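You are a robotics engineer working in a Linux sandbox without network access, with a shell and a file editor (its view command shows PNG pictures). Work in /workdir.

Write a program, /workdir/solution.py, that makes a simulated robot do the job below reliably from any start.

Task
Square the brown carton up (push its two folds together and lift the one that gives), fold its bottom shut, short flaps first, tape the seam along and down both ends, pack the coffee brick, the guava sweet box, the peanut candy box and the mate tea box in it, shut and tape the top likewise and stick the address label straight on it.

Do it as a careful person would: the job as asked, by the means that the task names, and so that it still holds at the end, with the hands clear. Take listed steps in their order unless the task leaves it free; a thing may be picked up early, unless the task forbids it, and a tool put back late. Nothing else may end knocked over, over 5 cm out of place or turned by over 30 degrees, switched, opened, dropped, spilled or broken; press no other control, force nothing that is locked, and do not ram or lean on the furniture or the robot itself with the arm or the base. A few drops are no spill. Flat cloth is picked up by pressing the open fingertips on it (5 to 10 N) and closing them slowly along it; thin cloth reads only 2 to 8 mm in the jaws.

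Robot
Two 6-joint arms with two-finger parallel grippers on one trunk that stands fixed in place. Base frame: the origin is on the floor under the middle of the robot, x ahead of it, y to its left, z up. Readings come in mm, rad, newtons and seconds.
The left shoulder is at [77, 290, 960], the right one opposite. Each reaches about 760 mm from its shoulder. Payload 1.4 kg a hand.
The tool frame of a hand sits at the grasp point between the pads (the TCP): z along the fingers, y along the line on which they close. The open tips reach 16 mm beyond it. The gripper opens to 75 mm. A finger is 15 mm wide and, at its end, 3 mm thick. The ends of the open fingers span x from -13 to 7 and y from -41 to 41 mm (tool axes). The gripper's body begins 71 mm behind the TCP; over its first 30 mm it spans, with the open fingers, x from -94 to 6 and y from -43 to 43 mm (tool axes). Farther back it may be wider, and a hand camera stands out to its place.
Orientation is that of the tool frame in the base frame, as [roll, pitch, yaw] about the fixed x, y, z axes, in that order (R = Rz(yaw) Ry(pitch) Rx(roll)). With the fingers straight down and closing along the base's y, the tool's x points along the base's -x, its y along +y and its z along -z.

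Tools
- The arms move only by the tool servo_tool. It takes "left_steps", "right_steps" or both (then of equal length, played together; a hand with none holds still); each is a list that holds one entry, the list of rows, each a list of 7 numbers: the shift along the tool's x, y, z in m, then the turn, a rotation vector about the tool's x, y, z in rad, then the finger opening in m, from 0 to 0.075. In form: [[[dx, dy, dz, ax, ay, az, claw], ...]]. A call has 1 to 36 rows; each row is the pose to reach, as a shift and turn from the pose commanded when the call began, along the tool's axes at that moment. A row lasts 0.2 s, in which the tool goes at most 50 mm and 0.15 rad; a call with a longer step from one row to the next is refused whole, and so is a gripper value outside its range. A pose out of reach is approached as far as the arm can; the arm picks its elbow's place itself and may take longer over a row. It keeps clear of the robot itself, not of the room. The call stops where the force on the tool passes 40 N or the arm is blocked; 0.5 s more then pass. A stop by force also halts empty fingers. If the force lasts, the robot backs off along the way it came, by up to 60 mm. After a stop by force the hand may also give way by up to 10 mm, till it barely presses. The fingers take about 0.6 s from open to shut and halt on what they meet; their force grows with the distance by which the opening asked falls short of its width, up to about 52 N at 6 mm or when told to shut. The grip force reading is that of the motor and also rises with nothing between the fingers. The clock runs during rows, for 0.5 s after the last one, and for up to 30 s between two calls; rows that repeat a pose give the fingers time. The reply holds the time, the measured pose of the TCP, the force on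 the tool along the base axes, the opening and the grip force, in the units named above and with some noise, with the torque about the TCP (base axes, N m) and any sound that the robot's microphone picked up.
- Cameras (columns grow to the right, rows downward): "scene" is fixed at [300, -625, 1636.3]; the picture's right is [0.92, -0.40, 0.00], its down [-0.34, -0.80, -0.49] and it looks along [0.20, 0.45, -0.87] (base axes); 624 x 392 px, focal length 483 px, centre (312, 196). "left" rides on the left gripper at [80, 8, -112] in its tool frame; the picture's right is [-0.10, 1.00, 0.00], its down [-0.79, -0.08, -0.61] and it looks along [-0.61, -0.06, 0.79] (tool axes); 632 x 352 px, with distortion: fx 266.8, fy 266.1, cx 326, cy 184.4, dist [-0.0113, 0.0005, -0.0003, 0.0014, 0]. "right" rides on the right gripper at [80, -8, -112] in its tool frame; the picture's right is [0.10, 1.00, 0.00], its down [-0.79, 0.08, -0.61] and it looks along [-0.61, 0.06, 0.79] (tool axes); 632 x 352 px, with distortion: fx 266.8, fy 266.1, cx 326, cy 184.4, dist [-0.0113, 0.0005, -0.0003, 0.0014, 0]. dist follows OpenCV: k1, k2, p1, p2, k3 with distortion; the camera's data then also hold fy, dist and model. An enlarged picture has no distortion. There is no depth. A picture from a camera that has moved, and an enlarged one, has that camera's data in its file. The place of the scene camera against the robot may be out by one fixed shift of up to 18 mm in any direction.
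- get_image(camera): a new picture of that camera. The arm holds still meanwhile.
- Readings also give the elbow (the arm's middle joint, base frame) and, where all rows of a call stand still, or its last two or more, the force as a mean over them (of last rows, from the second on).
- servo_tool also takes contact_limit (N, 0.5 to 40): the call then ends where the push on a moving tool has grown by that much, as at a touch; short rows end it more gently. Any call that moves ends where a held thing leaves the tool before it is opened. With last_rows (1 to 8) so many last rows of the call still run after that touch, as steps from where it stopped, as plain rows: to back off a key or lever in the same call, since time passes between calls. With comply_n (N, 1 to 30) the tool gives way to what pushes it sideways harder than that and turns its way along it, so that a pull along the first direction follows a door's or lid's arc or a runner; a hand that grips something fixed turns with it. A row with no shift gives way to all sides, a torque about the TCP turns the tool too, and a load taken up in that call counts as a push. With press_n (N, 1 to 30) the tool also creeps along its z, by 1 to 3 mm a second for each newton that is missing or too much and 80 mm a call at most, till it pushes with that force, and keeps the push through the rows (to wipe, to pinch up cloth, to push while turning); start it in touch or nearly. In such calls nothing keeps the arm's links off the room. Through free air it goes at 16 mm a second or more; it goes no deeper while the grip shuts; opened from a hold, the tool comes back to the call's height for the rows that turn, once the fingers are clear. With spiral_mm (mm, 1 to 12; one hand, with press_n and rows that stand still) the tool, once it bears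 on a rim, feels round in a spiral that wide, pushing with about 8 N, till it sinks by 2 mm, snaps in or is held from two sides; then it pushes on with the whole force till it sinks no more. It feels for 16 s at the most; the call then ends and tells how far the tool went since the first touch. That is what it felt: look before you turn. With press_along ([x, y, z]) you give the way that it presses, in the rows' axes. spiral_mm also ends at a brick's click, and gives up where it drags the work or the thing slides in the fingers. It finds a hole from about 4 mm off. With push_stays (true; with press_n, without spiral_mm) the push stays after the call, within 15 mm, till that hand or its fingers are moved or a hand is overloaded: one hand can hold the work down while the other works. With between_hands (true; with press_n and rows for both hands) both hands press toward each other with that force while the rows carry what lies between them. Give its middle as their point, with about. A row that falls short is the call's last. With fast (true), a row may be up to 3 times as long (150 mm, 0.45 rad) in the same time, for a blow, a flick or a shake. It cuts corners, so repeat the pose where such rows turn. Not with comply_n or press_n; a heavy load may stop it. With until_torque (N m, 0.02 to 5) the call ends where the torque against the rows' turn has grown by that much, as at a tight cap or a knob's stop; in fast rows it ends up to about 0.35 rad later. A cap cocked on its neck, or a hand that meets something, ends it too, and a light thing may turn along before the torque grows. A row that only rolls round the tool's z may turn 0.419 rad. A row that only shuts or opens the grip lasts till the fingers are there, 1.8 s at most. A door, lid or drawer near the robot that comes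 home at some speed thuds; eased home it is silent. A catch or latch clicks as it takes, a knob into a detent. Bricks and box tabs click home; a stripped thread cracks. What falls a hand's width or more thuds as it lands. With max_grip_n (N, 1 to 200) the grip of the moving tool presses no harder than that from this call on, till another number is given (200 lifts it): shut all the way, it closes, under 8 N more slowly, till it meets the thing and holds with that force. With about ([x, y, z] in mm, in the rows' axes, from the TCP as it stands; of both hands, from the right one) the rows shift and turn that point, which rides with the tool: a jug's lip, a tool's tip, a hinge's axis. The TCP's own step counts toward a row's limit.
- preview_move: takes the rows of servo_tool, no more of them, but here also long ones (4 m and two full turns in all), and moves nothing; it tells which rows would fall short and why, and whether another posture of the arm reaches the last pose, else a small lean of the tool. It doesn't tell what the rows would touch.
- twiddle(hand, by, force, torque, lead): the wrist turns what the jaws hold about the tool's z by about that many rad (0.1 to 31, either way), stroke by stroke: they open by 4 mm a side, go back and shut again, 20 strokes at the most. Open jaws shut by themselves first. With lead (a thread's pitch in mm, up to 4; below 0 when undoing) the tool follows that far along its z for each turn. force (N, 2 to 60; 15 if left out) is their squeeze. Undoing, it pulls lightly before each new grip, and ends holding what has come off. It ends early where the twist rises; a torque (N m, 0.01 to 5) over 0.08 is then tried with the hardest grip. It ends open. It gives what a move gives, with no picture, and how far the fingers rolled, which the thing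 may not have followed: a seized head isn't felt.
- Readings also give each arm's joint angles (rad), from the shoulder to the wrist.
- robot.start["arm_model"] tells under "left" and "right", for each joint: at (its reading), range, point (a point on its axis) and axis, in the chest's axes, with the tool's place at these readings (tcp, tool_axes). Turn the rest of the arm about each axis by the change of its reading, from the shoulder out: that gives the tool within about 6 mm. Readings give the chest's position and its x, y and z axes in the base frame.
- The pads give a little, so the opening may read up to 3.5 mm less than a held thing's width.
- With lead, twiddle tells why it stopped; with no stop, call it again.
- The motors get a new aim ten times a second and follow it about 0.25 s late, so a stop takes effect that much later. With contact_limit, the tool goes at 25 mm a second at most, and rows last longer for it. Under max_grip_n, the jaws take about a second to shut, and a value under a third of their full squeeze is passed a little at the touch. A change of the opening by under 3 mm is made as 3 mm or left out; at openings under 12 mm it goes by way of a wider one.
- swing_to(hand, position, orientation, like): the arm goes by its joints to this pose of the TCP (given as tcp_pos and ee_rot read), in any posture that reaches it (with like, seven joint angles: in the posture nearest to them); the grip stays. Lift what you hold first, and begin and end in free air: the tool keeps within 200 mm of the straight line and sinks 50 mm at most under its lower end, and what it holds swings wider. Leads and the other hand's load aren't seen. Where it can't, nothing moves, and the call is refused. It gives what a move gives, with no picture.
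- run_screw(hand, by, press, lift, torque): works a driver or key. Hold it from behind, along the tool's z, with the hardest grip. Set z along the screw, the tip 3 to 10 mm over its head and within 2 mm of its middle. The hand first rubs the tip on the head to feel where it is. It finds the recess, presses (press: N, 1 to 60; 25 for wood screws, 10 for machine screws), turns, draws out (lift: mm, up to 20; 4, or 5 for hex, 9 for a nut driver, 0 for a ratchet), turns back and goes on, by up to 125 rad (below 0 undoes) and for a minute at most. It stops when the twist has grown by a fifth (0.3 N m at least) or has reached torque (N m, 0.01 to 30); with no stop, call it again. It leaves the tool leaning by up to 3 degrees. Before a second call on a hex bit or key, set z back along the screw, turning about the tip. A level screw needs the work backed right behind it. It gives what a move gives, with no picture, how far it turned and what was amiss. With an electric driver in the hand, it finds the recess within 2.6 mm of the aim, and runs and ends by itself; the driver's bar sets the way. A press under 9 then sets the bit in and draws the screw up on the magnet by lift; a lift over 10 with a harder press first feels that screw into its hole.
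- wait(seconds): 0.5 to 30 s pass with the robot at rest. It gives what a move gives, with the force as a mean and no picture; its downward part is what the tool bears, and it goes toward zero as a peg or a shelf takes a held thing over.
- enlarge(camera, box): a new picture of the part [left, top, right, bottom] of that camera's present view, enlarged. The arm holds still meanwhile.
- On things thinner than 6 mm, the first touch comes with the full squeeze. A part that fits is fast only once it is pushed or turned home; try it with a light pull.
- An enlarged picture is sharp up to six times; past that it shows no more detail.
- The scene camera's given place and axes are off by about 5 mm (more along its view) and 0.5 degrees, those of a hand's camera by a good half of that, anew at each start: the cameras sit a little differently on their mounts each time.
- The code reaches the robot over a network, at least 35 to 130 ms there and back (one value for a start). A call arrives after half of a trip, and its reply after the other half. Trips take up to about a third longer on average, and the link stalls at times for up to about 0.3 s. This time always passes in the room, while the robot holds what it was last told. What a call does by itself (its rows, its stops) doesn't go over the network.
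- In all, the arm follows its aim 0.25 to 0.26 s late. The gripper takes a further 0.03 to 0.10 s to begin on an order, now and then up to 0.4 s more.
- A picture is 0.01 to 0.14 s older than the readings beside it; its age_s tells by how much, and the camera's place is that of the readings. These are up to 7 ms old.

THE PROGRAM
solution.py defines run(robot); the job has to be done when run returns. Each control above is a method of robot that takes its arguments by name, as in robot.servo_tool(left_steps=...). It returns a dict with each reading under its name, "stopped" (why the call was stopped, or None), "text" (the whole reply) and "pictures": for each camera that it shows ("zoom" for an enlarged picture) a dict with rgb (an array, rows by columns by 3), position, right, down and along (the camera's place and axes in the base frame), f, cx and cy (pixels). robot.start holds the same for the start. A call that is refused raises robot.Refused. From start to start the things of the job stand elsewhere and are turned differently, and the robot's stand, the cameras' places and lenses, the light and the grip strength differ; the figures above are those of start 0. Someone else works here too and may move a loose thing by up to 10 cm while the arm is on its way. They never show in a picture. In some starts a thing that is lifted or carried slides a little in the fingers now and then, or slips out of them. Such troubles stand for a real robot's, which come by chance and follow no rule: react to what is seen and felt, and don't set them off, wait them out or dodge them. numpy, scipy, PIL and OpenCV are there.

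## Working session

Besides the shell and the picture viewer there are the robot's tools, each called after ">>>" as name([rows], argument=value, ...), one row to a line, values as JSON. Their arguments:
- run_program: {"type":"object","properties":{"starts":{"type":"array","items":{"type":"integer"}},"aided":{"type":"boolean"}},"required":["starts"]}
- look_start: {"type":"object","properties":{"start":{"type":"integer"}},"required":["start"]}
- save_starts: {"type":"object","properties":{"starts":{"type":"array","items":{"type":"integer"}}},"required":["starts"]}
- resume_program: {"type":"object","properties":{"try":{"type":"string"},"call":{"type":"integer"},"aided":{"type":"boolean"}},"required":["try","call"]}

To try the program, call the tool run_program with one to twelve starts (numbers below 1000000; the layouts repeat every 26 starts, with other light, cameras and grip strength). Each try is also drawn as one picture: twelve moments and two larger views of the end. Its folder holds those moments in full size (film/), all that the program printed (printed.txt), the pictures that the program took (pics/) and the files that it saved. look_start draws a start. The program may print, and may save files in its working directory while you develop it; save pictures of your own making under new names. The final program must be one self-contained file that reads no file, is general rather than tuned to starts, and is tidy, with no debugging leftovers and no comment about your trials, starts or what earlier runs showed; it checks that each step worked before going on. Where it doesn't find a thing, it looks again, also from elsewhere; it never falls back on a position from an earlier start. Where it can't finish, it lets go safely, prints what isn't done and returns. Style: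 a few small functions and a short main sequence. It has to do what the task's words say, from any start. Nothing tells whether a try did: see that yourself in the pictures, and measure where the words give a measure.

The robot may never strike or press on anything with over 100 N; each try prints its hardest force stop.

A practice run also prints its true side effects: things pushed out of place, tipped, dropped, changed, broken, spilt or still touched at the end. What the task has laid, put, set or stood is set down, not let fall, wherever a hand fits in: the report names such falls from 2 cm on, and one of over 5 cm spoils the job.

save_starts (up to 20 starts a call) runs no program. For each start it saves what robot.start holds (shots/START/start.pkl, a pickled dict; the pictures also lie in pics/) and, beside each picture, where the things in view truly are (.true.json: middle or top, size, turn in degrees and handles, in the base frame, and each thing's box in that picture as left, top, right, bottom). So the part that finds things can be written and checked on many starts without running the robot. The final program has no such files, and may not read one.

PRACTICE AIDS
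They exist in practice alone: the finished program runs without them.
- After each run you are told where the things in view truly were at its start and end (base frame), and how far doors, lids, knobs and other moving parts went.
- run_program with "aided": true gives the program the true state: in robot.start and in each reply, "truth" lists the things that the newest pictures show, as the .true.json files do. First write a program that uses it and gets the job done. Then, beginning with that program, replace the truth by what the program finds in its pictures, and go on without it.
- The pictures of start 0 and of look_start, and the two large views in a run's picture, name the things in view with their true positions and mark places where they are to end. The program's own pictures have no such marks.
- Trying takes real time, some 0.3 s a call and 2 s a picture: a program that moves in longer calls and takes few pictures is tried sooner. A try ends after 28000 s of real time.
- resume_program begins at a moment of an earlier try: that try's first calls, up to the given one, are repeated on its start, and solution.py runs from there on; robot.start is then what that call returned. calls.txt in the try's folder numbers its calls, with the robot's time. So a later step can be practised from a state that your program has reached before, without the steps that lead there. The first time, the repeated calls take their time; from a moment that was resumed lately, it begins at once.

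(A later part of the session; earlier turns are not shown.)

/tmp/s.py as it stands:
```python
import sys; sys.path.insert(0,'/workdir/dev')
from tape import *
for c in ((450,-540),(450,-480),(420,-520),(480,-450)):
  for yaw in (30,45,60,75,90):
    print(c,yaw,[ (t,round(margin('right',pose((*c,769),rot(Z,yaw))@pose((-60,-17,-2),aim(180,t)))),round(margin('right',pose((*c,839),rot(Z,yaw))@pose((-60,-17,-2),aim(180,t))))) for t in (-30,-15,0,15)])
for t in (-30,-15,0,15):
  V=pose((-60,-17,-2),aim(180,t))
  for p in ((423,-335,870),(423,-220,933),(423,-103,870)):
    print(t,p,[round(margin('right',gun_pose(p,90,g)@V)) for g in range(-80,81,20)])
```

```bash
cd /workdir; cat src/d_rig.py; cat dev/shim.py; cat tools/s.py
```

```text
# ---------------------------------------------------------------- moving

class Rig:
    """Moves the arms and takes pictures. Its poses are true ones: the joints' errors are taken out."""

    def __init__(self, robot):
        self.robot, self.now, self.heard = robot, robot.start, []
        self.zero, self.lead, self.trim = ({hand: np.zeros(6) for hand in SIDE} for _ in range(3))
        self.base = {hand: np.zeros(3) for hand in SIDE}
        self.mount = {camera: np.eye(4) for camera in (*SIDE, "scene")}
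        self.table_tone = {camera: np.zeros(3) for camera in self.mount}
        self.jaw = {hand: self.width(hand) for hand in SIDE}
        self.weight = {hand: (0, TIP) for hand in SIDE}  # of what the hand carries, and where in its frame
        self.sent, self.aimed, self.goal, self.adrift = {}, {}, {}, set()
        for hand in SIDE:
            self.forget(hand)
        self.bracket = {hand: inv(self.sent[hand]) @ View(robot.start["pictures"][hand], hand).frame for hand in SIDE}

    def call(self, name, **args):
        reply = getattr(self.robot, name)(**args)
        if "time_s" in reply:
            self.now = reply
            self.heard += reply.get("heard", "").replace(",", " ").split()
        return reply

    def motors(self, hand):
        turn = Rotation.from_euler("xyz", self.now[hand + "_ee_rot"]).as_matrix()
        return ik(hand, pose(self.now[hand + "_tcp_pos"], turn))

    def tool_at(self, hand, motors):
        return pose(self.base[hand]) @ fk(hand, motors + self.zero[hand] + sag(hand, motors))

    def motors_for(self, hand, tool):
        motors = ik(hand, pose(-self.base[hand]) @ tool) - self.zero[hand]
        return motors - sag(hand, motors)

    def read(self, hand):
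        return self.tool_at(hand, self.motors(hand))

    def force(self, hand):
        return np.array(self.now.get(hand + "_mean force", self.now[hand + "_wrist_force"]), float)

    def width(self, hand):
        return self.now[hand + "_grip_width"]

    def forget(self, hand):
        """Takes the arm's present place for its aim, as the robot does after a stop."""
        self.aimed[hand], self.goal[hand] = self.motors(hand), self.read(hand)
        self.sent[hand] = fk(hand, self.aimed[hand])
        self.lead[hand], self.trim[hand] = np.zeros(6), np.zeros(6)
        self.adrift.add(hand)

    def anchor(self, hand):
        """Sends the last pose as an absolute one, so that the rows, which are relative, start from a known one."""
        tool = self.sent[hand]
        with suppress(self.robot.Refused):
            if self.call("swing_to", hand=hand, position=list(tool[:3, 3]), like=list(self.now[hand + "_joint angles"]),
                         orientation=list(Rotation.from_matrix(tool[:3, :3]).as_euler("xyz")))["stopped"]:
                self.forget(hand)
            else:
                self.adrift.discard(hand)

    def room(self, hand, tool):
        """How many degrees the joint nearest to its end has left at this pose; 2 mm of reach count as a degree."""
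        joints = self.motors_for(hand, tool)
        bend = joints[2] - STRAIGHT
        spare = (UPPER + FORE) * (1 - np.cos(bend / 2)) if bend > 0.01 else -apart(self.tool_at(hand, joints), tool)[0]
        return min(np.degrees(np.delete(np.minimum(joints - LOWEST, HIGHEST - joints), 2)).min(),
                   np.degrees(HIGHEST[2] - joints[2]), spare / 2 - 0.5)

    def leant(self, hand, tool, room=8.0, most=68):
        """The pose, leant away from the shoulder about its fingertips as little as it takes to reach it."""
        tip = at(tool, TIP)
        tools = (tip_at(tip, rot(np.cross(tip - shoulder(hand), Z), lean) @ tool[:3, :3]) for lean in range(0, most + 1, 2))
        return best(tools, lambda other: self.room(hand, other), room)

    def drive(self, hand, tool):
        """The pose to send for a true one; each joint is led by its friction in the way that it goes."""
        weight, middle = self.weight[hand]
        joints = np.clip(self.motors_for(hand, loaded(hand, tool, weight * Z, middle)) + self.trim[hand], LOWEST, HIGHEST)
        self.lead[hand] = np.clip(self.lead[hand] + 3 * (joints - self.aimed[hand]), -FRICTION, FRICTION)
        self.aimed[hand] = joints
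        return fk(hand, np.clip(joints + self.lead[hand], LOWEST, HIGHEST))

    def play(self, ways, jaws=None, hold=0, **options):
        """Sends a row for each pose in the hands' ways. Tells whether all of them were done."""
        for hand in self.adrift & set(ways):
            self.anchor(hand)
        jaws = {hand: float(np.clip((jaws or {}).get(hand, self.jaw[hand]), 0, 75)) for hand in ways}
        rows = [{hand: self.sent[hand] for hand in ways}]
        for tools in zip(*ways.values()):
            last, row = rows[-1], {hand: self.drive(hand, tool) for hand, tool in zip(ways, tools)}
            count = int(max(max(apart(last[hand], row[hand]) / vec(48, 8.3)) for hand in ways)) + 1
            rows += [{hand: blend(last[hand], row[hand], (i + 1) / count) for hand in ways} for i in range(count)]
        rows += rows[-1:] * hold
        self.jaw.update(jaws)
        for first in range(1, len(rows), 36):
            part, steps = rows[first:first + 36], {}
            for hand in ways:
                shifts = [inv(self.sent[hand]) @ row[hand] for row in part]
                steps[hand + "_steps"] = [[[*(t[:3, 3] / 1000), *rotvec(t), jaws[hand] / 1000] for t in shifts]]
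            reply = self.call("servo_tool", **steps, **options)
            self.sent.update(part[-1])
            if reply["stopped"] or "out of reach" in reply["text"]:
                for hand in SIDE:
                    self.forget(hand)
                return False
        self.goal.update({hand: way[-1] for hand, way in ways.items()})
        return True

    def move(self, ways, speed=150.0, spin=40.0, **options):
        """Straight moves through each hand's waypoints, both hands in step."""
        ways = {hand: [self.goal[hand], *np.reshape(way, (-1, 4, 4))] for hand, way in ways.items()}
        rows = {hand: [] for hand in ways}
        for k in range(1, min(len(way) for way in ways.values())):
            seconds = max(max(apart(way[k - 1], way[k]) / vec(speed, spin)) for way in ways.values())
            count = int(seconds / 0.2 + 0.9) or 1
            for hand, way in ways.items():
                rows[hand] += [blend(way[k - 1], way[k], (i + 1) / count) for i in range(count)]
        return self.play(rows, **options)

    def go(self, hand, way, jaw=None, **options):
        return self.move({hand: way}, jaws=None if jaw is None else {hand: jaw}, **options)

    def shift(self, hand, by, **options):
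        return self.go(hand, pose(by) @ self.goal[hand], **options)

    def grip(self, hand, jaw, **options):
        """Shuts or opens the fingers; gives the opening that they come to."""
        self.go(hand, self.goal[hand], jaw, hold=1, **options)
        return self.width(hand)

    def joint_way(self, hand, start, end, per_row=1):
        """The poses that follow a start on the straight way of the joints."""
        ends = self.motors_for(hand, start), self.motors_for(hand, end)
        way = [fk(hand, motors) for motors in np.linspace(*ends, 9)]
        count = int(8 * per_row * max(max(apart(a, b) / vec(44, 7.5)) for a, b in zip(way, way[1:]))) + 2
        return [self.tool_at(hand, motors) for motors in np.linspace(*ends, count)[1:-1]] + [end]

    def swing(self, hand, tool, jaw=None, **options):
        self.trim[hand] = np.zeros(6)
        return self.play({hand: self.joint_way(hand, self.goal[hand], tool)}, None if jaw is None else {hand: jaw}, **options)

    def settle(self, hand, point=TIP):
        """In free air, takes out what a point of the tool is still off its goal."""
        for _ in range(2):
            if norm(at(self.read(hand), point) - at(self.goal[hand], point)) > 3.5:
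                lacking = 0.8 * (self.motors_for(hand, self.goal[hand]) - self.motors(hand))
                self.trim[hand] += lacking
                self.aimed[hand] += 0.7 * lacking
                self.play({hand: [self.goal[hand]]}, hold=1)

    def photo(self, camera, box=None):
        reply = self.call("enlarge", camera=camera, box=box) if box else self.call("get_image", camera=camera)
        view = View(next(iter(reply["pictures"].values())), camera)
        view.told, view.table_tone = view.frame, self.table_tone[camera]
        if camera in SIDE:
            view.joints = ik(camera, view.told @ inv(self.bracket[camera]))
        view.frame = self.camera_pose(view)
        view.hide([part for hand in SIDE for part in arm_at(hand, self.read(hand), arm_solids(hand, self.width(hand)))])
        return view

    def camera_pose(self, view):
        if view.camera not in SIDE:
            return view.told @ self.mount["scene"]
        return self.tool_at(view.camera, view.joints) @ self.bracket[view.camera] @ self.mount[view.camera]
"""Development harness round job.Job: log, truth in place of vision, checkpoints, saved looks, dry checks."""
import copy,hashlib,io,os,pickle,re,sys,time,traceback
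os.environ.setdefault('OPENBLAS_NUM_THREADS','1')
import job
from job import *
from PIL import Image
cv2.setNumThreads(1)
np.set_printoptions(precision=1,suppress=True,linewidth=190)
DRY=[]; OPT=dict(truth=True,cache=True,keep=True); G=[None]
def log(*a):
    with open('log.txt','a') as f: print(*a,file=f)
job.print=lambda *a:(log('PRINT',*a),print(*a))
class Box(job.Thing): pass
job.Box=Box; NEW=make_things()
def _set(s,d):
    s.__dict__.update(d)
    if 'lie' not in d: s.lie=np.eye(4); s.upset=d.get('fell',False)
    s.falls=NEW[s.name].falls
    if s.name=='tape gun': s.solids,s.paints=NEW[s.name].solids,NEW[s.name].paints
job.Thing.__setstate__=_set
def I(v): return '('+','.join('%d'%round(x) for x in np.ravel(v))+')'
def corners(xs,ys,zs): return np.array([(x,y,z) for x in xs for y in ys for z in zs],float)
NAMES={'tape gun':'red tape gun','tray':'pantry tray','feeder':'label feeder','label':'address label'}
def true_state(thing,T):
    """frame (and angles) of a thing by the truth; None if it isn't listed"""
    if thing.name=='carton':
        if 'brown carton' not in T: return None
        c=T['brown carton']; t=c['tilt']; w=T['right wall']['now'] if 'right wall' in T else thing.angles['corner']; flip=thing.other_end>45
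        now=lambda k,d:T[k]['now'] if k in T else d
        up=T['front bottom flap']['pivot'][2]>c['centre'][2] if 'front bottom flap' in T else not flip
        pitch=90-(t if up else -t)+(180 if flip else 0)
        R=rot(Z,c['yaw'])@rot(X,pitch); r=np.radians(w); k=-1 if flip else 1
        A=dict(zip(WALLS,('back','right','front','left') if flip else ('front','right','back','left')))
        A={a:now(b+(' top flap' if flip else ' bottom flap'),thing.angles[a]) for a,b in A.items()}; A['corner']=180-w if flip else w
        return pose(vec(*c['centre'])+R@vec(75*np.cos(r),k*(1.75+75*np.sin(r)),0),R),A
    t=T.get(NAMES.get(thing.name,thing.name))
    if t is None: return None
    if thing.name=='tape gun' and t['tilt']>45:
        c=vec(*t['centre']); d=c-t['handles'][0]; f=flat(0,0,TABLE,heading(d)-heading(thing.lie[:3,:3]@(94,17,0)))
        return pose((c-at(f@thing.lie,(0,0,29)))*(1,1,0))@f,None
    yaw=t['yaw']+(90 if thing.name in('label','feeder') else 0)
    if thing.name=='label' and t['centre'][2]>830 and thing.frame is not None: yaw=thing.yaw()+wrap(yaw-thing.yaw(),180)
    return flat(*t['centre'][:2],t['centre'][2]-t['size'][2]/2,yaw),None
def tell(thing,st=None):
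    f,A=st or (thing.frame,getattr(thing,'angles',None))
    return f'{thing.name.split()[0]}{"" if thing.lie[2,2]>.9 else " LIE"+I(thing.lie[2,:3])} {I(f[:3,3])} y{heading(f[:3,0]):.0f} t{np.degrees(np.arccos(np.clip(f[2,2],-1,1))):.0f}'+(' '+' '.join(f'{k[0]}{v:.0f}' for k,v in A.items()) if A else '')
def pack_view(v):
    v=copy(v); v.rgb=cv2.imencode('.png',v.rgb)[1]; v.free=cv2.imencode('.png',v.free)[1]; return v
def unpack_view(v):
    v=copy(v); v.rgb=cv2.imdecode(v.rgb,-1); v.free=cv2.imdecode(v.free,-1); return v
real_fit,real_find,real_best=job.fit,job.find_things,job.best_fit; Q=[]
def dev_best(e,*a):
    r=real_best(e,*a); Q.append((e.name,r[0],r[1])); return r
job.best_fit=dev_best
def errors(t,st):
    per=180 if t.name in GOODS or t.name in('tray','label') else 90 if t.name=='feeder' else 360
    f,A=st; return (t.frame-f)[:3,3],wrap(t.yaw()-heading(f[:3,0]),per),{k:t.angles[k]-A[k] for k in A or {}}
def off_text(t,st):
    if st is None: return ' (no truth)'
    d,y,A=errors(t,st); tilt=np.degrees(np.arccos(np.clip(st[0][:3,2]@t.frame[:3,2],-1,1)))
    return ' e'+I(d)+f' y{y:.0f}'*int(abs(y)>2.5)+f' TILT{tilt:.0f}'*int(tilt>6+abs(y))+''.join(f' {k[0]}{v:+.0f}' for k,v in A.items() if abs(v)>(3.5 if k=='corner' else 7))
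def dev_find(g,V):
    Q.clear(); t=time.time(); ok=real_find(g,V)
    pickle.dump(dict(views=[pack_view(v) for v in V],truth=g.truth,points=g.points),open('survey.pkl','wb'))
    log('found',*[n[:3]+'/'.join('%d'%(100*q) for m,q,_ in Q if m==n)+(off_text(t_,true_state(t_,g.truth)) if g.truth else I(t_.frame[:2,3])) if t_.seen else n+' NO' for n,t_ in g.things.items()],'%.0fs'%(time.time()-t))
    return ok
real_cal=job.calibrate
def dev_cal(g,V): g.points=real_cal(g,V); return g.points
job.find_things,job.calibrate=dev_find,dev_cal
def dev_fit(thing,views,others,*a,**k):
    g=G[0]
    if DRY: return True
    T={k:t for k,t in g.truth.items() if t['n']>=g.n-len(views)+1}; st=true_state(thing,T); g.k+=1; prior=tell(thing)
    if OPT['keep']: pickle.dump(dict(thing=thing,others=others,views=[pack_view(v) for v in views],true=st,truth=T,where=g.where(3),n=g.n,args=(a,k),hands={h:(g.read(h),g.width(h)) for h in SIDE}),open(f'look{g.k:03d}.pkl','wb'))
    if OPT['truth']:
        ok=st is not None
        if ok:
            thing.frame=st[0]
            if st[1]: thing.angles.update(st[1])
            thing.seen=copy(thing)
        log(f'[{g.n} t={g.now["time_s"]:.0f}] L{g.k}',g.where(2),tell(thing) if ok else 'NOT SEEN','| was',prior.split(' y')[0].split()[-1])
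    else:
        t=time.time(); ok=real_fit(thing,views,others,*a,**k)
        log(f'[{g.n} t={g.now["time_s"]:.0f}] L{g.k}',g.where(2),(tell(thing)+(off_text(thing,st) if g.truth else '')) if ok else 'NOT SEEN '+(tell(thing,st) if st else thing.name),'q%d'%(100*Q[-1][1]))
    return ok
job.fit=dev_fit
class Dev(job.Job):
    def __init__(s,robot,ck=None):
        s.n=0; s.k=0; s.truth={}; s.mem={}; G[0]=s
        if ck: s.__dict__.update(pickle.load(open(ck,'rb'))); s.robot=robot; s.now=robot.start
        else: super().__init__(robot)
        s.take(robot.start)
    def take(s,r):
        for t in r.get('truth',[]) or []: s.truth[t['name'].replace('brown carton ','')]=dict(t,n=s.n)
    def call(s,name,**a):
        r=super().call(name,**a); s.n+=1; s.take(r); s.sounds=getattr(s,'sounds',[])+r.get('heard','').replace(',',' ').split()
        for line in r['text'].split('\n'):
            if name not in('get_image','enlarge') and line and not re.match(r"(stops so far|heard: (rip|snap)|time_s|left_|right_|chest|(left|right) joints allow)",line): log('  #',s.n,s.where(),line[:170])
        return r
    def play(s,ways,jaws=None,hold=0,**o):
        for h,w in ways.items():
            m=[s.room(h,T) for T in w]
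            if min(m)<(OPT.get('room',3) if DRY else -0.5):
                q=s.motors_for(h,w[int(np.argmin(m))]); log('!! reach',s.where(),h,'%.0f'%min(m),'joint',1+np.minimum(q-LOWEST,HIGHEST-q).argmin(),'row',int(np.argmin(m)),'/',len(m))
        if DRY: s.near(ways,jaws or {})
        s.sounds=[]
        try: return super().play(ways,jaws,hold,**o)
        finally:
            heard=''.join(w[0] for w in s.sounds)
            if not DRY:
                t=f'{s.n} t{s.now["time_s"]:.0f} {s.where(1)}'
                for h,w in ways.items(): r=s.read(h); t+=f' |{h[0]} {I(at(r,TIP))} e{I(at(r,TIP)-at(w[-1],TIP))} F{I(s.force(h))} w{s.width(h):.0f}'
                if 'right' in s.held and s.held['right'][0] is s.gun and s.gun.frame[2,3]>850: t+=s.roller(OPT.get('gun') and s.first_press())
                with open('trace.txt','a') as f: print(t,heard,file=f)
    def first_press(s):
        f=sys._getframe()
        while f and f.f_code.co_name!='roll': f=f.f_back
        return f and f.f_locals['number']==0 and f.f_locals['more']==0
    def roller(s,box=None):
        t=f' roller {I(at(inv(seam(s.carton))@s.gun.frame,ROLLER))}'
        if box:
            V=s.scene_photos(s.gun); pickle.dump(dict(thing=s.gun,others=[s.carton],views=[pack_view(v) for v in V],truth=s.truth,true=None,where='roll'),open(f'gun{s.n:04d}.pkl','wb'))
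            if s.truth['red tape gun']['n']<s.n: return t
            G_=s.truth['red tape gun']; st=true_state(s.carton,s.truth); L=inv(st[0]@flat(0,0,54,180))
            c=at(L,G_['centre']); d=unit(c-at(L,G_['handles'][0])); y=unit(np.cross(Y,d)); x,y=[np.cos(.179)*d-np.sin(.179)*y,np.sin(.179)*d+np.cos(.179)*y]
            t+=f' true {I(c+141*x-50*y)} lean {np.degrees(np.arctan2(x[0],-x[2])):.0f} ax {I(57*(L@s.gun.frame)[[0,2],2])} cart {I(at(inv(seam(s.carton)),st[0][:3,3])[:2])} {heading(st[0][:3,0])-s.carton.yaw():.0f}'
        return t
    def where(s,k=2): return '>'.join(f.name+(f':{f.lineno}' if i==k-1 else '') for i,f in enumerate([f for f in traceback.extract_stack() if f.filename.endswith('job.py') and f.name not in ('play','move','go','shift','grip','swing','settle','persist','call','glance','look','travel','<lambda>','run','act','roll','hover','gun_at')][-k:]))
    def near(s,ways,jaws):
        n=len(next(iter(ways.values()))); W={h:ways.get(h,[s.goal[h]]*n) for h in SIDE}; J={h:jaws.get(h,s.jaw[h]) for h in SIDE}; out=[]
        rows=sorted(set([*range(n-1,-1,-2)])); B={h:[s.body(h,W[h][i],J[h]) for i in (rows if h in ways else [0])] for h in SIDE}
        if len(ways)==2: d=min(gap(a,cKDTree(b)) for a,b in zip(*B.values()))
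        else: d=gap(np.vstack(B[next(iter(ways))]),cKDTree(B[other(next(iter(ways)))][0]))
        if d<8: out.append(f'hands {d:.0f}')
        loads=[t for t,_ in s.held.values()]; moving='travel' in [f.name for f in traceback.extract_stack()]
        for h in ways:
            P=np.vstack(B[h])
            if moving and P[:,2].min()<TABLE+5: out.append(f'{h} table {P[:,2].min()-TABLE:.0f}')
            for k,c in [(t.name,skin(t.parts(),7)) for t in s.things.values() if t not in loads and t.frame is not None and (moving or t is not s.carton)]+[('stand',STAND),('card',s.clutter)]:
                if len(c) and (d:=gap(P,cKDTree(c)))<5.5 and not (not moving and k in (*GOODS,'tape gun','label','tray') and re.search('take|put_|stick|dab',s.where(3))): out.append(f'{h} {k} {d:.0f}')
        if out: log('!! near',s.where(),'(travel)'*moving,*out)
    def save(s,name):
        if DRY: return
        pickle.dump({k:v for k,v in s.__dict__.items() if k!='robot'},open(f'ck_{name}.pkl','wb')); log(f'CK {name} call {s.n}')
    def st(s,tag='',hands=SIDE):
        t=f'[{s.n}] {tag}'
        for h in hands:
            r=s.read(h); c=s.goal[h]; t+=f' |{h[0]} {I(at(r,TIP))} e{I(at(r,TIP)-at(c,TIP))} F{I(s.force(h))} w{s.width(h):.0f}'
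        log(t)
def aided_ready(g):
    """survey and calibration (cached by start), things by the truth"""
    key='/workdir/cal/K'+hashlib.md5(str([g.robot.start[h+'_tcp_pos'] for h in SIDE]).encode()+g.robot.start['pictures']['scene']['rgb'][:4].tobytes()*0).hexdigest()[:8]+'.pkl'
    if DRY:
        for h in SIDE: g.swing(h,parked(h))
        g.overview=View(g.robot.start['pictures']['scene'],'scene')
    elif OPT['cache'] and os.path.exists(key):
        for h in SIDE: g.anchor(h); g.swing(h,parked(h))
        d=pickle.load(open(key,'rb')); g.truth=d.pop('truth'); g.__dict__.update(d)
        for h in SIDE: g.goal[h]=g.tool_at(h,g.aimed[h])
    else:
        V=survey(g); calibrate(g,V); g.overview=V[0]
        pickle.dump({k:getattr(g,k) for k in('zero','base','mount','overview','truth','clutter')},open(key,'wb'))
        pickle.dump(dict(views=[pack_view(v) for v in V],truth=g.truth,clutter=g.clutter),open('survey.pkl','wb'))
    for t in g.things.values():
        st=true_state(t,g.truth); t.frame=st[0]
    g.gun_home=g.gun.frame
    if not len(g.clutter): g.clutter=skin([block((0,60),(-260,200),(740,1000))],25)+vec(g.label.frame[0,3]+180,-200,0)
def runner(robot,steps=None,ck=None,main=None):
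    g=Dev(robot,ck); t=time.time()
    try:
        for i in steps if steps is not None else ():
            if DRY: log('>>',i)
            (aided_ready if i==0 and OPT['truth'] else STEPS[i][1])(g); g.save(str(i))
        if main: main(g)
    except Exception: log(traceback.format_exc()[-700:])
    log('real %.0f s, sim %.0f s, %d calls'%(time.time()-t,g.now['time_s'],g.n))
def auto_ck(robot,pattern):
    import glob
    def off(f): n=pickle.load(open(f,'rb'))['now']; return sum(norm(vec(*n[h+'_tcp_pos'])-robot.start[h+'_tcp_pos']) for h in SIDE)+abs(n['time_s']-robot.start['time_s'])
    return min(glob.glob('/workdir/runs/'+pattern),key=off)
"""s.py [RUN[:START]] : short logs: the sequence of looks, and only the odd lines in full"""
import sys,glob,re,os
a=(sys.argv+[sorted(os.listdir('/workdir/runs'))[-1][:3]])[1]; r,_,s=a.partition(':')
for d in sorted(glob.glob(f'/workdir/runs/{int(r):03d}_start{s or "*"}')):
    out=[]; last=None
    for l in (open(d+'/log.txt') if __import__('os').path.exists(d+'/log.txt') else []):
        l=l.rstrip(); m=re.match(r'\[(\d+) t=\d+\] L(\d+) (\S+) (.*)',l)
        if m:
            w=re.sub(r':\d+','',m[3]).split('>')[-1]; w={'fold_flaps':'ff','square_up':'sq','move_gun':'mg','set_upright':'up','reposition':'re','turn_over':'to','label_carton':'lb','bring_near':'bn','recover':'REC'}.get(w,w)
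            if w in('take','pack','REC'): w=w[0]+'.'+m[4][:3]
            e=re.search(r' e\((.*?)\)(.*) q(\d+)',m[4]); q=re.search(r'q(-?\d+)$',m[4])
            odd='NOT' in l or q and int(q[1])<24 or e and (max(abs(int(x)) for x in e[1].split(','))>(9 if 'tape' in m[4] else 6) or e[2].strip())
            out.append(f'\n  L{m[2]}@{m[1]} {w} {m[4]} ' if odd else w)
        elif l.startswith('found'):
            if 'NO' in l or ' y' in l or re.search(r'\(-?\d\d|,-?\d\d',l): out.append(l)
        elif l.startswith('!! reach'): out.append('!'+re.sub(r'.*>|!! reach | row.*|ight |eft |oint ','',l))
        elif l.startswith('CK'): out.append('|%s@%s'%(l.split()[1],l.split()[3]))
        elif l.startswith('PRINT'): out.append('<'+l[6:].replace('Once more, as the ','')[:60]+'>')
        elif not re.match(r' *(File|~|\^|return|raise|\(aided|Trace)',l) and not l.startswith('    '): out.append('\n '+l.strip()[:150]+' ;')
    print('==',d.split('/')[-1],' '.join(out))
```

```bash
cd /workdir; cat runs/103_start63/log.txt | cut -c1-190 | head -60; cat runs/103_start63/printed.txt | head -20; ls runs/103_start63
```

```text
found car45 e(-4,-2,0) tap33 e(2,0,0) lab56 e(-2,-2,0) fee39 e(-5,-2,0) mat40 e(-2,-2,0) pea40 e(-1,-2,0) gua33 e(-2,-2,0) cof30 e(-1,-2,0) tra44 e(-2,-3,0) 64s
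CK 0 call 67
[70 t=142] L1 take_gun>take:1202 tape (410,-520,740) y6 t0 e(2,-2,0) q34
[82 t=164] L2 gun_aside>move_gun:1303 tape (427,-710,740) y-16 t0 e(2,-5,0) q35
[85 t=169] L3 square_up>drag:1361 carton (398,-277,746) y-88 t90 n0 r0 f0 l0 c2 (no truth) q44
[94 t=188] L4 square_up carton (392,-309,746) y-87 t90 n0 r0 f0 l0 c2 e(0,-1,0) q46
[120 t=241] L5 square_up carton (392,-271,780) y-90 t90 n0 r0 f0 l0 c29 e(-1,-3,-1) q46
[123 t=249] L6 square_up>drag:1361 carton (392,-271,780) y-90 t90 n0 r0 f0 l0 c29 e(-1,-3,-1) q41
[132 t=266] L7 square_up carton (389,-311,750) y-91 t90 n0 r0 f0 l0 c5 e(-1,-3,-1) q47
PRINT Once more, as the fold didn't give.
  # 147 recover>withdraw:1192 heard: thud
[153 t=300] L8 square_up carton (386,-274,768) y-91 t90 n0 r0 f0 l0 c19 e(1,-1,-1) q45
[157 t=319] L9 square_up>drag:1361 carton (384,-275,768) y-91 t90 n0 r0 f0 l0 c19 e(-2,-2,-1) q42
[166 t=335] L10 square_up carton (390,-319,749) y-90 t90 n0 r0 f0 l0 c4 e(-1,-3,-1) q47
  # 184 open_up>park:1096 heard: thud
[192 t=388] L11 square_up carton (383,-276,778) y-106 t90 n0 r0 f0 l0 c27 e(-6,-23,-3) q31
[195 t=397] L12 square_up>drag:1361 carton (387,-255,780) y-106 t90 n0 r0 f0 l0 c29 e(-2,-2,-1) q42
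PRINT Once more, as the carton is no longer where it was.
[204 t=413] L13 square_up carton (389,-254,779) y-106 t90 n0 r0 f0 l0 c28 e(0,-1,-2) q45
[207 t=430] L14 square_up>drag:1361 carton (388,-252,779) y-106 t90 n0 r0 f0 l0 c28 e(-1,1,-2) q41
[216 t=447] L15 square_up carton (393,-314,751) y-89 t90 n0 r0 f0 l0 c6 e(-1,-2,-1) q47
[242 t=500] L16 square_up carton (401,-245,779) y-100 t90 n0 r0 f0 l0 c28 e(1,-1,-2) q45
[246 t=526] L17 square_up>drag:1361 carton (399,-247,781) y-99 t90 n0 r0 f0 l0 c30 e(-1,-3,0) q40
[255 t=543] L18 square_up carton (389,-317,751) y-91 t90 n0 r0 f0 l0 c6 e(-1,-4,-1) q47
Traceback (most recent call last):
  File "/workdir/dev/shim.py", line 173, in runner
    (aided_ready if i==0 and OPT['truth'] else STEPS[i][1])(g); g.save(str(i))
    ~~~~~~~~~~~~~~~~~~~~~~~~~~~~~~~~~~~~~~~~~~~~~~~~~~~~~~~^^^
  File "/workdir/dev/job.py", line 1444, in square_up
    persist(job, carton, lambda: carton.angles["corner"] > 76, act, tries=10)
    ~~~~~~~^^^^^^^^^^^^^^^^^^^^^^^^^^^^^^^^^^^^^^^^^^^^^^^^^^^^^^^^^^^^^^^^^^
  File "/workdir/dev/job.py", line 1173, in persist
    raise Trouble(f"the {thing.name} didn't come right in {tries} tries")
job.Trouble: the carton didn't come right in 10 tries

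real 709 s, sim 543 s, 255 calls
Once more, as the fold didn't give.
Once more, as the carton is no longer where it was.
calls.txt
ck_0.pkl
film
film.png
log.txt
look001.pkl
look002.pkl
look003.pkl
look004.pkl
look005.pkl
look006.pkl
look007.pkl
look008.pkl
look009.pkl
look010.pkl
look011.pkl
look012.pkl
look013.pkl
look014.pkl
look015.pkl
look016.pkl
look017.pkl
look018.pkl
pics
printed.txt
solution.py
survey.pkl
trace.txt
```

```bash
cd /workdir; grep -n "meet_folds\|open_up\|drag" runs/103_start63/trace.txt | cut -c1-170 | head -70
```

```text
45:83 t169 drag:1360 |r (397,-279,792) e(0,-2,-1) F(1,0,-1) w75 
46:86 t172 drag:1363 |r (392,-279,751) e(-2,1,3) F(-1,0,15) w75 
47:87 t173 drag:1368 |r (384,-319,751) e(1,14,4) F(1,4,7) w75 
48:88 t174 drag:1371 |r (384,-324,751) e(0,12,4) F(-3,2,9) w74 
49:89 t176 drag:1372 |r (384,-322,793) e(0,2,0) F(-1,0,-2) w75 
52:95 t192 meet_folds:1378 |l (355,-122,764) e(2,0,-1) F(0,0,1) w0 
53:96 t196 meet_folds:1379 |r (371,-511,764) e(-2,1,2) F(-2,2,0) w8 
54:97 t198 meet_folds:1384 |l (355,-121,740) e(1,1,0) F(0,2,6) w0 |r (375,-508,744) e(1,-1,3) F(1,-8,9) w8 
55:98 t199 meet_folds:1384 |l (353,-124,739) e(-1,19,-1) F(1,12,12) w0 |r (375,-506,744) e(3,-14,3) F(-1,-13,13) w8 
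56:99 t201 meet_folds:1386 |l (361,-142,748) e(-1,8,-3) F(-2,6,-2) w0 |r (371,-488,756) e(4,-11,-7) F(1,-5,-2) w9 
57:100 t203 open_up:1405 |l (360,-139,747) e(-12,54,-35) F(0,18,0) w0 |r (368,-474,759) e(9,-45,-36) F(1,-19,-1) w9 
58:101 t203 open_up:1405 |l (360,-139,748) e(-12,54,-35) F(0,19,-1) w0 |r (369,-475,767) e(10,-46,-37) F(0,-18,-1) w9 
59:102 t205 open_up:1405 |l (360,-135,744) e(-8,39,-22) F(1,12,4) w0 |r (369,-475,778) e(7,-32,-26) F(0,-12,0) w9 
60:103 t206 open_up:1405 |l (359,-133,743) e(-4,24,-11) F(0,9,8) w0 |r (369,-472,801) e(6,-26,-17) F(1,-11,0) w9 
61:104 t207 open_up:1405 |l (358,-130,741) e(-3,17,-8) F(0,5,4) w0 |r (373,-462,830) e(9,-29,-15) F(2,-10,1) w9 
62:105 t209 open_up:1405 |l (358,-130,740) e(-2,13,-5) F(2,4,4) w0 |r (367,-429,857) e(4,-19,-10) F(3,-6,1) w9 
63:106 t210 open_up:1405 |l (358,-130,740) e(-1,10,-4) F(2,2,5) w0 |r (365,-394,879) e(3,-12,-2) F(1,-8,8) w8 
64:107 t211 open_up:1405 |l (358,-130,740) e(-1,9,-4) F(0,4,7) w0 |r (365,-367,889) e(3,-8,2) F(2,-6,14) w8 
65:108 t213 open_up:1405 |l (358,-130,740) e(0,9,-3) F(3,2,7) w0 |r (362,-332,895) e(2,2,5) F(3,-3,9) w8 
66:109 t214 open_up:1412 |l (360,-152,740) e(-1,34,-11) F(0,11,6) w0 |r (362,-383,891) e(-2,-4,0) F(-1,-1,5) w8 
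67:110 t216 open_up:1413 |r (362,-388,888) e(-4,6,8) F(2,-6,22) w8 
68:111 t217 open_up:1414 |l (352,-130,851) e(-2,-1,-1) F(2,-1,0) w0 
70:113 t227 open_up:1418 |r (361,-277,823) e(0,-1,-2) F(0,0,1) w8 
71:114 t230 open_up:1420 |r (364,-364,884) e(-2,1,1) F(-1,1,0) w8 
72:115 t231 open_up:1421 |r (366,-394,925) e(-1,1,1) F(-2,2,-1) w8 
75:121 t249 drag:1360 |r (396,-282,860) e(4,-2,0) F(-2,0,0) w75 
76:124 t253 drag:1363 |r (389,-284,751) e(0,0,3) F(2,-2,18) w74 
77:125 t255 drag:1368 |r (387,-323,751) e(1,11,4) F(0,3,11) w75 
78:126 t256 drag:1371 |r (387,-324,751) e(0,11,4) F(-1,2,8) w75 
79:127 t258 drag:1372 |r (386,-321,861) e(0,2,0) F(0,0,-1) w75 
82:133 t270 meet_folds:1378 |l (368,-118,765) e(2,3,0) F(0,0,1) w0 
83:134 t274 meet_folds:1379 |r (357,-514,769) e(2,-3,-1) F(-1,2,0) w10 
84:135 t275 meet_folds:1381 |l (370,-121,766) e(4,-1,1) F(-2,2,0) w0 
85:136 t276 meet_folds:1381 |l (364,-120,764) e(-2,0,-1) F(0,1,0) w0 
86:137 t277 meet_folds:1381 |r (355,-509,769) e(0,2,-1) F(-1,0,-1) w10 
87:138 t279 meet_folds:1384 |l (360,-121,740) e(-5,1,0) F(0,4,6) w0 |r (354,-504,751) e(0,3,2) F(-1,0,1) w10 
88:139 t280 meet_folds:1384 |l (359,-124,739) e(-6,17,-1) F(-1,11,12) w0 |r (353,-488,748) e(-2,2,-1) F(2,-2,-1) w10 
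89:140 t282 meet_folds:1386 |l (358,-132,743) e(-7,18,-6) F(-2,10,0) w0 |r (351,-481,753) e(3,-20,-14) F(1,-11,0) w9 
90:141 t284 open_up:1405 |l (356,-133,743) e(-14,58,-35) F(-4,24,2) w0 |r (352,-472,759) e(7,-49,-36) F(0,-27,4) w8 
91:142 t285 open_up:1405 |l (356,-133,743) e(-14,58,-35) F(-1,23,1) w0 |r (352,-471,768) e(7,-48,-35) F(-1,-24,4) w8 
92:143 t286 open_up:1405 |l (356,-130,741) e(-13,42,-22) F(3,13,6) w0 |r (353,-472,777) e(6,-36,-26) F(0,-17,3) w9 
93:144 t287 open_up:1405 |l (357,-131,741) e(-10,25,-12) F(1,8,7) w0 |r (348,-447,809) e(-2,-8,-8) F(2,-4,-1) w10 
101:155 t319 drag:1360 |r (386,-279,837) e(0,-1,0) F(-1,-1,0) w75 
102:158 t323 drag:1363 |r (382,-281,751) e(-1,0,3) F(-1,-3,18) w75 
103:159 t324 drag:1368 |r (388,-324,751) e(1,10,4) F(-1,3,7) w75 
104:160 t325 drag:1371 |r (388,-324,751) e(2,9,4) F(2,2,8) w75 
105:161 t327 drag:1372 |r (387,-322,838) e(0,2,1) F(1,1,-1) w75 
108:167 t339 meet_folds:1378 |l (362,-128,764) e(1,1,-1) F(-1,2,0) w0 
109:168 t343 meet_folds:1379 |r (357,-519,769) e(-2,1,1) F(-2,2,0) w9 
110:169 t345 meet_folds:1384 |l (362,-129,740) e(1,2,0) F(0,2,6) w0 |r (360,-515,746) e(0,1,0) F(-1,-1,1) w9 
111:170 t346 meet_folds:1384 |l (362,-145,740) e(0,6,0) F(-1,4,3) w0 |r (359,-502,746) e(0,-3,-1) F(0,-4,0) w9 
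112:171 t348 meet_folds:1386 |l (362,-147,742) e(-5,22,-9) F(-2,11,0) w0 |r (359,-497,751) e(5,-22,-13) F(-1,-7,0) w8 
113:172 t350 open_up:1405 |l (362,-150,744) e(-11,59,-38) F(-2,23,3) w0 |r (358,-490,757) e(9,-52,-38) F(-1,-25,3) w7 
114:173 t350 open_up:1405 |l (362,-150,744) e(-10,59,-38) F(-1,23,1) w0 |r (358,-488,766) e(9,-50,-38) F(0,-22,3) w7 
115:174 t352 open_up:1405 |l (362,-148,741) e(-9,43,-25) F(3,13,8) w0 |r (360,-490,776) e(8,-39,-28) F(0,-15,2) w8 
116:175 t353 open_up:1405 |l (363,-150,741) e(-5,25,-14) F(0,3,0) w0 |r (354,-467,808) e(1,-13,-10) F(0,-2,0) w9 
117:176 t355 open_up:1405 |l (364,-155,741) e(-2,12,-8) F(-1,3,2) w0 |r (354,-446,841) e(0,-4,-4) F(1,-4,0) w9 
118:177 t356 open_up:1405 |l (364,-155,741) e(-2,8,-5) F(2,1,5) w0 |r (355,-426,864) e(0,-6,-2) F(1,-3,0) w9 
119:178 t358 open_up:1405 |l (365,-154,741) e(-1,5,-4) F(2,0,4) w0 |r (357,-396,879) e(1,-6,-2) F(1,-4,0) w9 
120:179 t359 open_up:1405 |l (365,-153,740) e(-1,6,-4) F(1,0,4) w0 |r (357,-373,884) e(1,-6,-3) F(2,-2,0) w9 
121:180 t360 open_up:1405 |l (365,-153,740) e(0,5,-3) F(3,1,3) w0 |r (356,-356,885) e(0,-13,-5) F(0,-6,0) w8 
122:181 t362 open_up:1412 |l (363,-184,746) e(-1,12,-6) F(-2,7,-1) w0 |r (356,-390,887) e(-1,-11,-4) F(-1,-3,0) w8 
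123:182 t363 open_up:1413 |r (359,-396,878) e(0,-5,-2) F(-2,-1,0) w9 
124:183 t364 open_up:1414 |l (361,-134,849) e(0,5,-4) F(3,-1,-1) w0 
126:185 t374 open_up:1418 |r (360,-276,823) e(0,-2,-2) F(0,0,1) w9 
127:186 t377 open_up:1420 |r (359,-363,883) e(0,1,0) F(-2,1,0) w9 
128:187 t378 open_up:1421 |r (359,-392,923) e(-1,1,0) F(-2,3,-2) w9 
131:193 t397 drag:1360 |r (385,-286,856) e(4,-2,0) F(-1,0,0) w75 
138:205 t430 drag:1360 |r (389,-263,859) e(3,-1,0) F(-2,0,0) w75 
139:208 t434 drag:1363 |r (385,-265,751) e(-1,0,3) F(-2,-2,11) w75 
```

View /workdir/runs/103_start63/film.png

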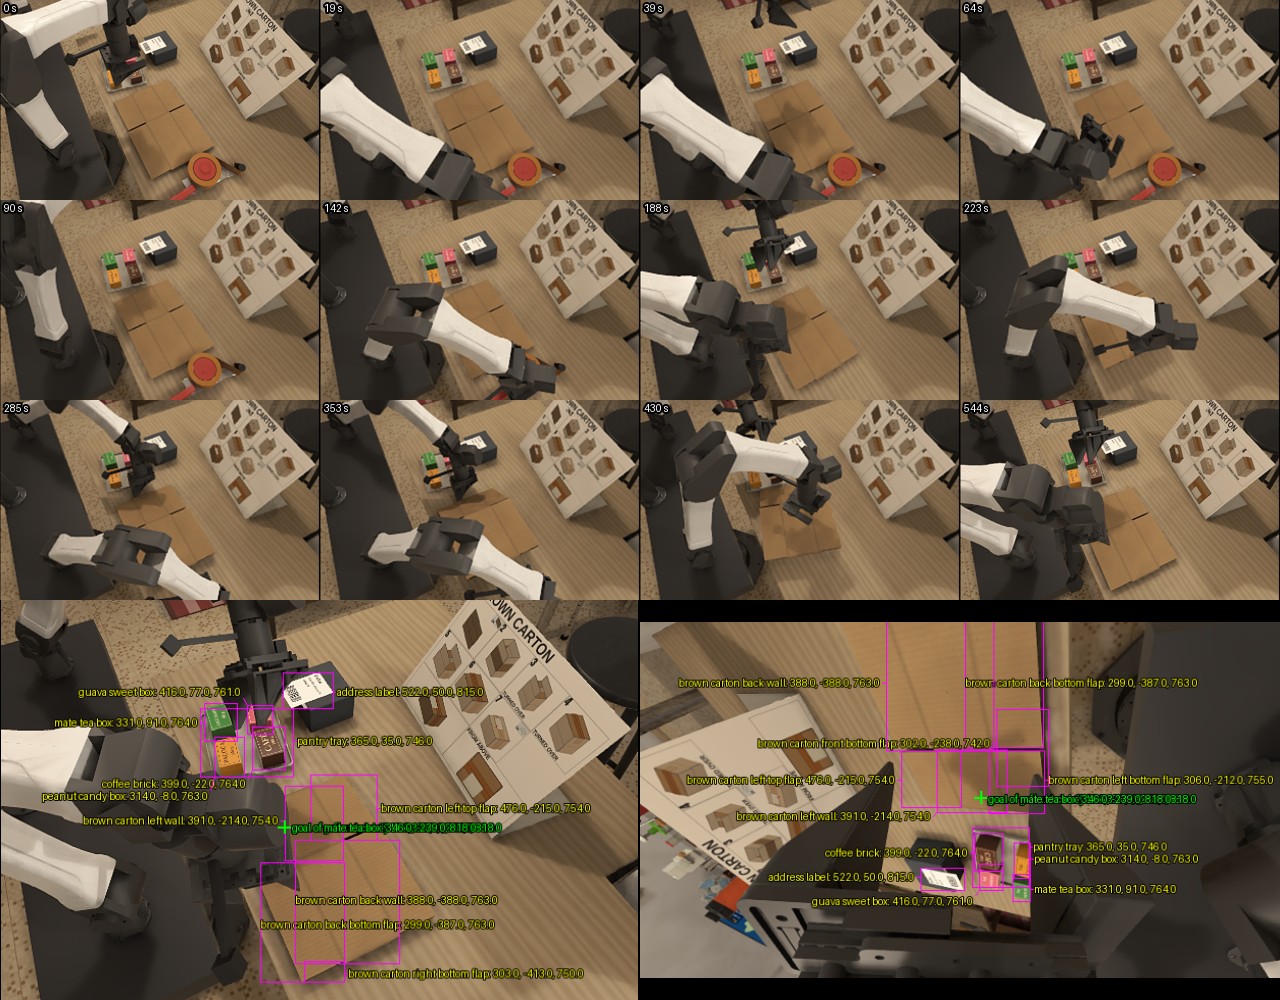

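```bash
cd /workdir; for d in runs/10[23]_*; do echo $d; grep "open_up" $d/trace.txt | cut -c1-150 | sed -n '9p;10p;11p;13p'; done; ls runs | grep -E "start(11|37|63)$"
```

```text
runs/102_start57
110 t192 open_up:1404 |l (353,-150,742) e(-7,15,-5) F(1,4,3) w0 |r (360,-357,891) e(1,-3,2) F(0,-5,8) w10 
111 t194 open_up:1411 |l (356,-189,752) e(-5,12,-4) F(-4,8,0) w0 |r (359,-391,892) e(-2,-2,1) F(-1,-2,4) w10 
112 t196 open_up:1412 |r (360,-393,890) e(-4,10,10) F(1,-3,16) w10 
115 t208 open_up:1417 |r (357,-268,848) e(-4,17,23) F(-1,-12,34) w10 
runs/102_start60
110 t195 open_up:1404 |l (371,-170,741) e(0,9,-2) F(-2,8,4) w0 |r (352,-377,891) e(1,-2,1) F(1,-6,8) w10 
111 t197 open_up:1411 |l (369,-203,748) e(0,7,-5) F(-3,6,-1) w0 |r (347,-407,891) e(-2,-2,1) F(-2,0,2) w10 
112 t199 open_up:1412 |r (347,-405,889) e(-3,14,9) F(3,-2,15) w10 
115 t212 open_up:1417 |r (353,-286,842) e(-6,16,17) F(-3,-11,33) w10 
runs/102_start62
135 t249 open_up:1404 |l (371,-73,740) e(0,18,-7) F(-1,9,7) w0 |r (351,-393,837) e(9,-17,-7) F(1,-8,3) w9 
136 t251 open_up:1404 |l (371,-73,740) e(0,15,-5) F(0,6,7) w0 |r (351,-363,864) e(6,-10,-2) F(1,-6,3) w10 
137 t253 open_up:1404 |l (371,-73,740) e(0,12,-4) F(3,6,9) w0 |r (353,-327,883) e(5,-3,1) F(2,-5,6) w10 
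139 t256 open_up:1404 |l (371,-72,740) e(1,11,-3) F(0,9,4) w0 |r (354,-279,891) e(2,-3,2) F(1,-7,10) w10 
runs/102_start66
123 t226 open_up:1404 |l (409,-161,740) e(-3,12,-2) F(4,5,9) w0 |r (396,-362,890) e(3,-4,2) F(1,-5,6) w9 
124 t227 open_up:1411 |l (411,-197,747) e(1,8,-5) F(-3,5,-2) w0 |r (392,-391,890) e(0,-3,0) F(-2,0,1) w9 
125 t229 open_up:1412 |r (391,-393,888) e(-1,9,8) F(-1,0,13) w10 
128 t241 open_up:1417 |r (398,-274,840) e(-2,11,16) F(-2,-10,30) w10 
runs/102_start68
145 t260 open_up:1404 |l (410,-126,739) e(-3,11,-3) F(3,5,8) w0 |r (391,-331,891) e(0,-5,2) F(0,-7,9) w8 
146 t261 open_up:1411 |l (412,-142,745) e(0,13,-5) F(-1,8,0) w0 |r (385,-347,891) e(-5,-4,1) F(-3,-3,3) w8 
147 t262 open_up:1412 |r (386,-349,889) e(-3,7,9) F(-2,-4,17) w8 
150 t275 open_up:1417 |r (395,-225,841) e(-4,13,17) F(-3,-9,29) w9 
runs/102_start70
148 t311 open_up:1404 |l (396,-123,740) e(-3,11,-4) F(-1,7,4) w0 |r (407,-326,891) e(2,-4,2) F(2,-7,10) w8 
149 t313 open_up:1411 |l (400,-157,745) e(-2,15,-8) F(-4,7,0) w0 |r (407,-362,891) e(-2,-4,1) F(-1,-1,5) w8 
150 t314 open_up:1412 |r (408,-364,888) e(-3,8,9) F(1,-2,18) w8 
153 t327 open_up:1417 |r (422,-248,841) e(19,6,16) F(1,-10,31) w9 
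runs/102_start74
111 t204 open_up:1404 |l (421,-169,741) e(0,13,-4) F(2,5,4) w0 |r (405,-370,889) e(0,-3,1) F(1,-6,6) w9 
112 t205 open_up:1411 |l (419,-203,749) e(-1,8,-7) F(4,-3,-2) w0 |r (402,-399,889) e(-3,-4,-1) F(-3,0,1) w9 
113 t207 open_up:1412 |r (403,-401,886) e(-3,8,8) F(-1,0,12) w10 
116 t220 open_up:1417 |r (408,-282,839) e(-3,10,15) F(-2,-10,30) w10 
runs/102_start75
runs/103_start53
99 t186 open_up:1405 |l (390,2,741) e(-1,8,-3) F(1,6,3) w0 |r (395,-202,890) e(4,1,2) F(0,-4,8) w9 
100 t188 open_up:1412 |l (389,-32,743) e(-3,14,-8) F(-2,5,0) w0 |r (394,-242,891) e(0,-1,1) F(-1,-1,2) w9 
101 t189 open_up:1413 |r (394,-244,888) e(1,10,9) F(1,-2,18) w9 
104 t199 open_up:1418 |r (389,-123,840) e(0,14,16) F(-2,-9,27) w9 
runs/103_start55
110 t213 open_up:1405 |l (455,-46,741) e(3,8,-2) F(5,3,8) w0 |r (438,-238,893) e(2,2,5) F(1,-1,10) w10 
111 t214 open_up:1412 |l (454,-65,748) e(2,9,-3) F(0,4,0) w0 |r (435,-258,893) e(0,2,3) F(-2,-1,3) w10 
112 t216 open_up:1413 |r (434,-258,891) e(2,14,13) F(0,-1,20) w9 
115 t226 open_up:1418 |r (441,-146,842) e(0,10,19) F(-3,-10,32) w9 
runs/103_start58
127 t227 open_up:1405 |l (356,-139,741) e(-8,18,-8) F(-1,8,4) w0 |r (362,-462,835) e(6,-22,-10) F(2,-11,5) w7 
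128 t228 open_up:1405 |l (356,-139,741) e(-7,14,-5) F(-1,4,5) w0 |r (362,-436,862) e(5,-18,-5) F(1,-8,5) w8 
129 t230 open_up:1405 |l (356,-138,741) e(-7,12,-4) F(2,3,4) w0 |r (361,-400,882) e(4,-11,0) F(1,-7,11) w8 
131 t232 open_up:1405 |l (356,-138,741) e(-6,11,-3) F(-2,6,4) w0 |r (361,-345,892) e(3,-3,3) F(2,-5,8) w8 
runs/103_start59
122 t241 open_up:1405 |l (379,-107,740) e(-1,12,-3) F(-2,11,7) w0 |r (353,-309,891) e(0,-4,2) F(0,-6,10) w9 
123 t243 open_up:1412 |l (377,-122,743) e(-1,15,-8) F(1,5,-1) w0 |r (349,-326,892) e(-4,-3,1) F(-2,-3,5) w9 
124 t244 open_up:1413 |r (350,-327,889) e(-1,9,9) F(-2,-5,20) w10 
127 t255 open_up:1418 |r (360,-219,826) e(-4,-1,2) F(-1,-4,11) w9 
runs/103_start63
108 t213 open_up:1405 |l (358,-130,740) e(0,9,-3) F(3,2,7) w0 |r (362,-332,895) e(2,2,5) F(3,-3,9) w8 
109 t214 open_up:1412 |l (360,-152,740) e(-1,34,-11) F(0,11,6) w0 |r (362,-383,891) e(-2,-4,0) F(-1,-1,5) w8 
110 t216 open_up:1413 |r (362,-388,888) e(-4,6,8) F(2,-6,22) w8 
113 t227 open_up:1418 |r (361,-277,823) e(0,-1,-2) F(0,0,1) w8 
runs/103_start68
145 t262 open_up:1405 |l (406,-123,740) e(-3,11,-2) F(0,7,6) w0 |r (387,-330,890) e(1,-6,2) F(0,-6,9) w9 
146 t264 open_up:1412 |l (408,-140,746) e(0,12,-4) F(-1,8,0) w0 |r (382,-345,891) e(-4,-4,0) F(-2,-3,2) w9 
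147 t265 open_up:1413 |r (382,-346,888) e(-2,7,8) F(0,-5,19) w10 
150 t276 open_up:1418 |r (413,-227,840) e(18,9,16) F(-1,-10,27) w10 
runs/103_start75
110 t206 open_up:1405 |l (411,-146,740) e(-4,11,-2) F(-1,6,5) w0 |r (405,-350,891) e(2,-3,3) F(1,-6,8) w8 
111 t208 open_up:1412 |l (408,-183,746) e(-5,10,-7) F(2,-1,-2) w0 |r (402,-382,891) e(-1,-1,1) F(-1,0,2) w8 
112 t209 open_up:1413 |r (402,-380,889) e(-2,14,10) F(2,-1,14) w9 
115 t220 open_up:1418 |r (429,-271,840) e(21,6,16) F(0,-10,31) w9 
078_start11
090_start37
094_start37
095_start37
096_start37
103_start63
```

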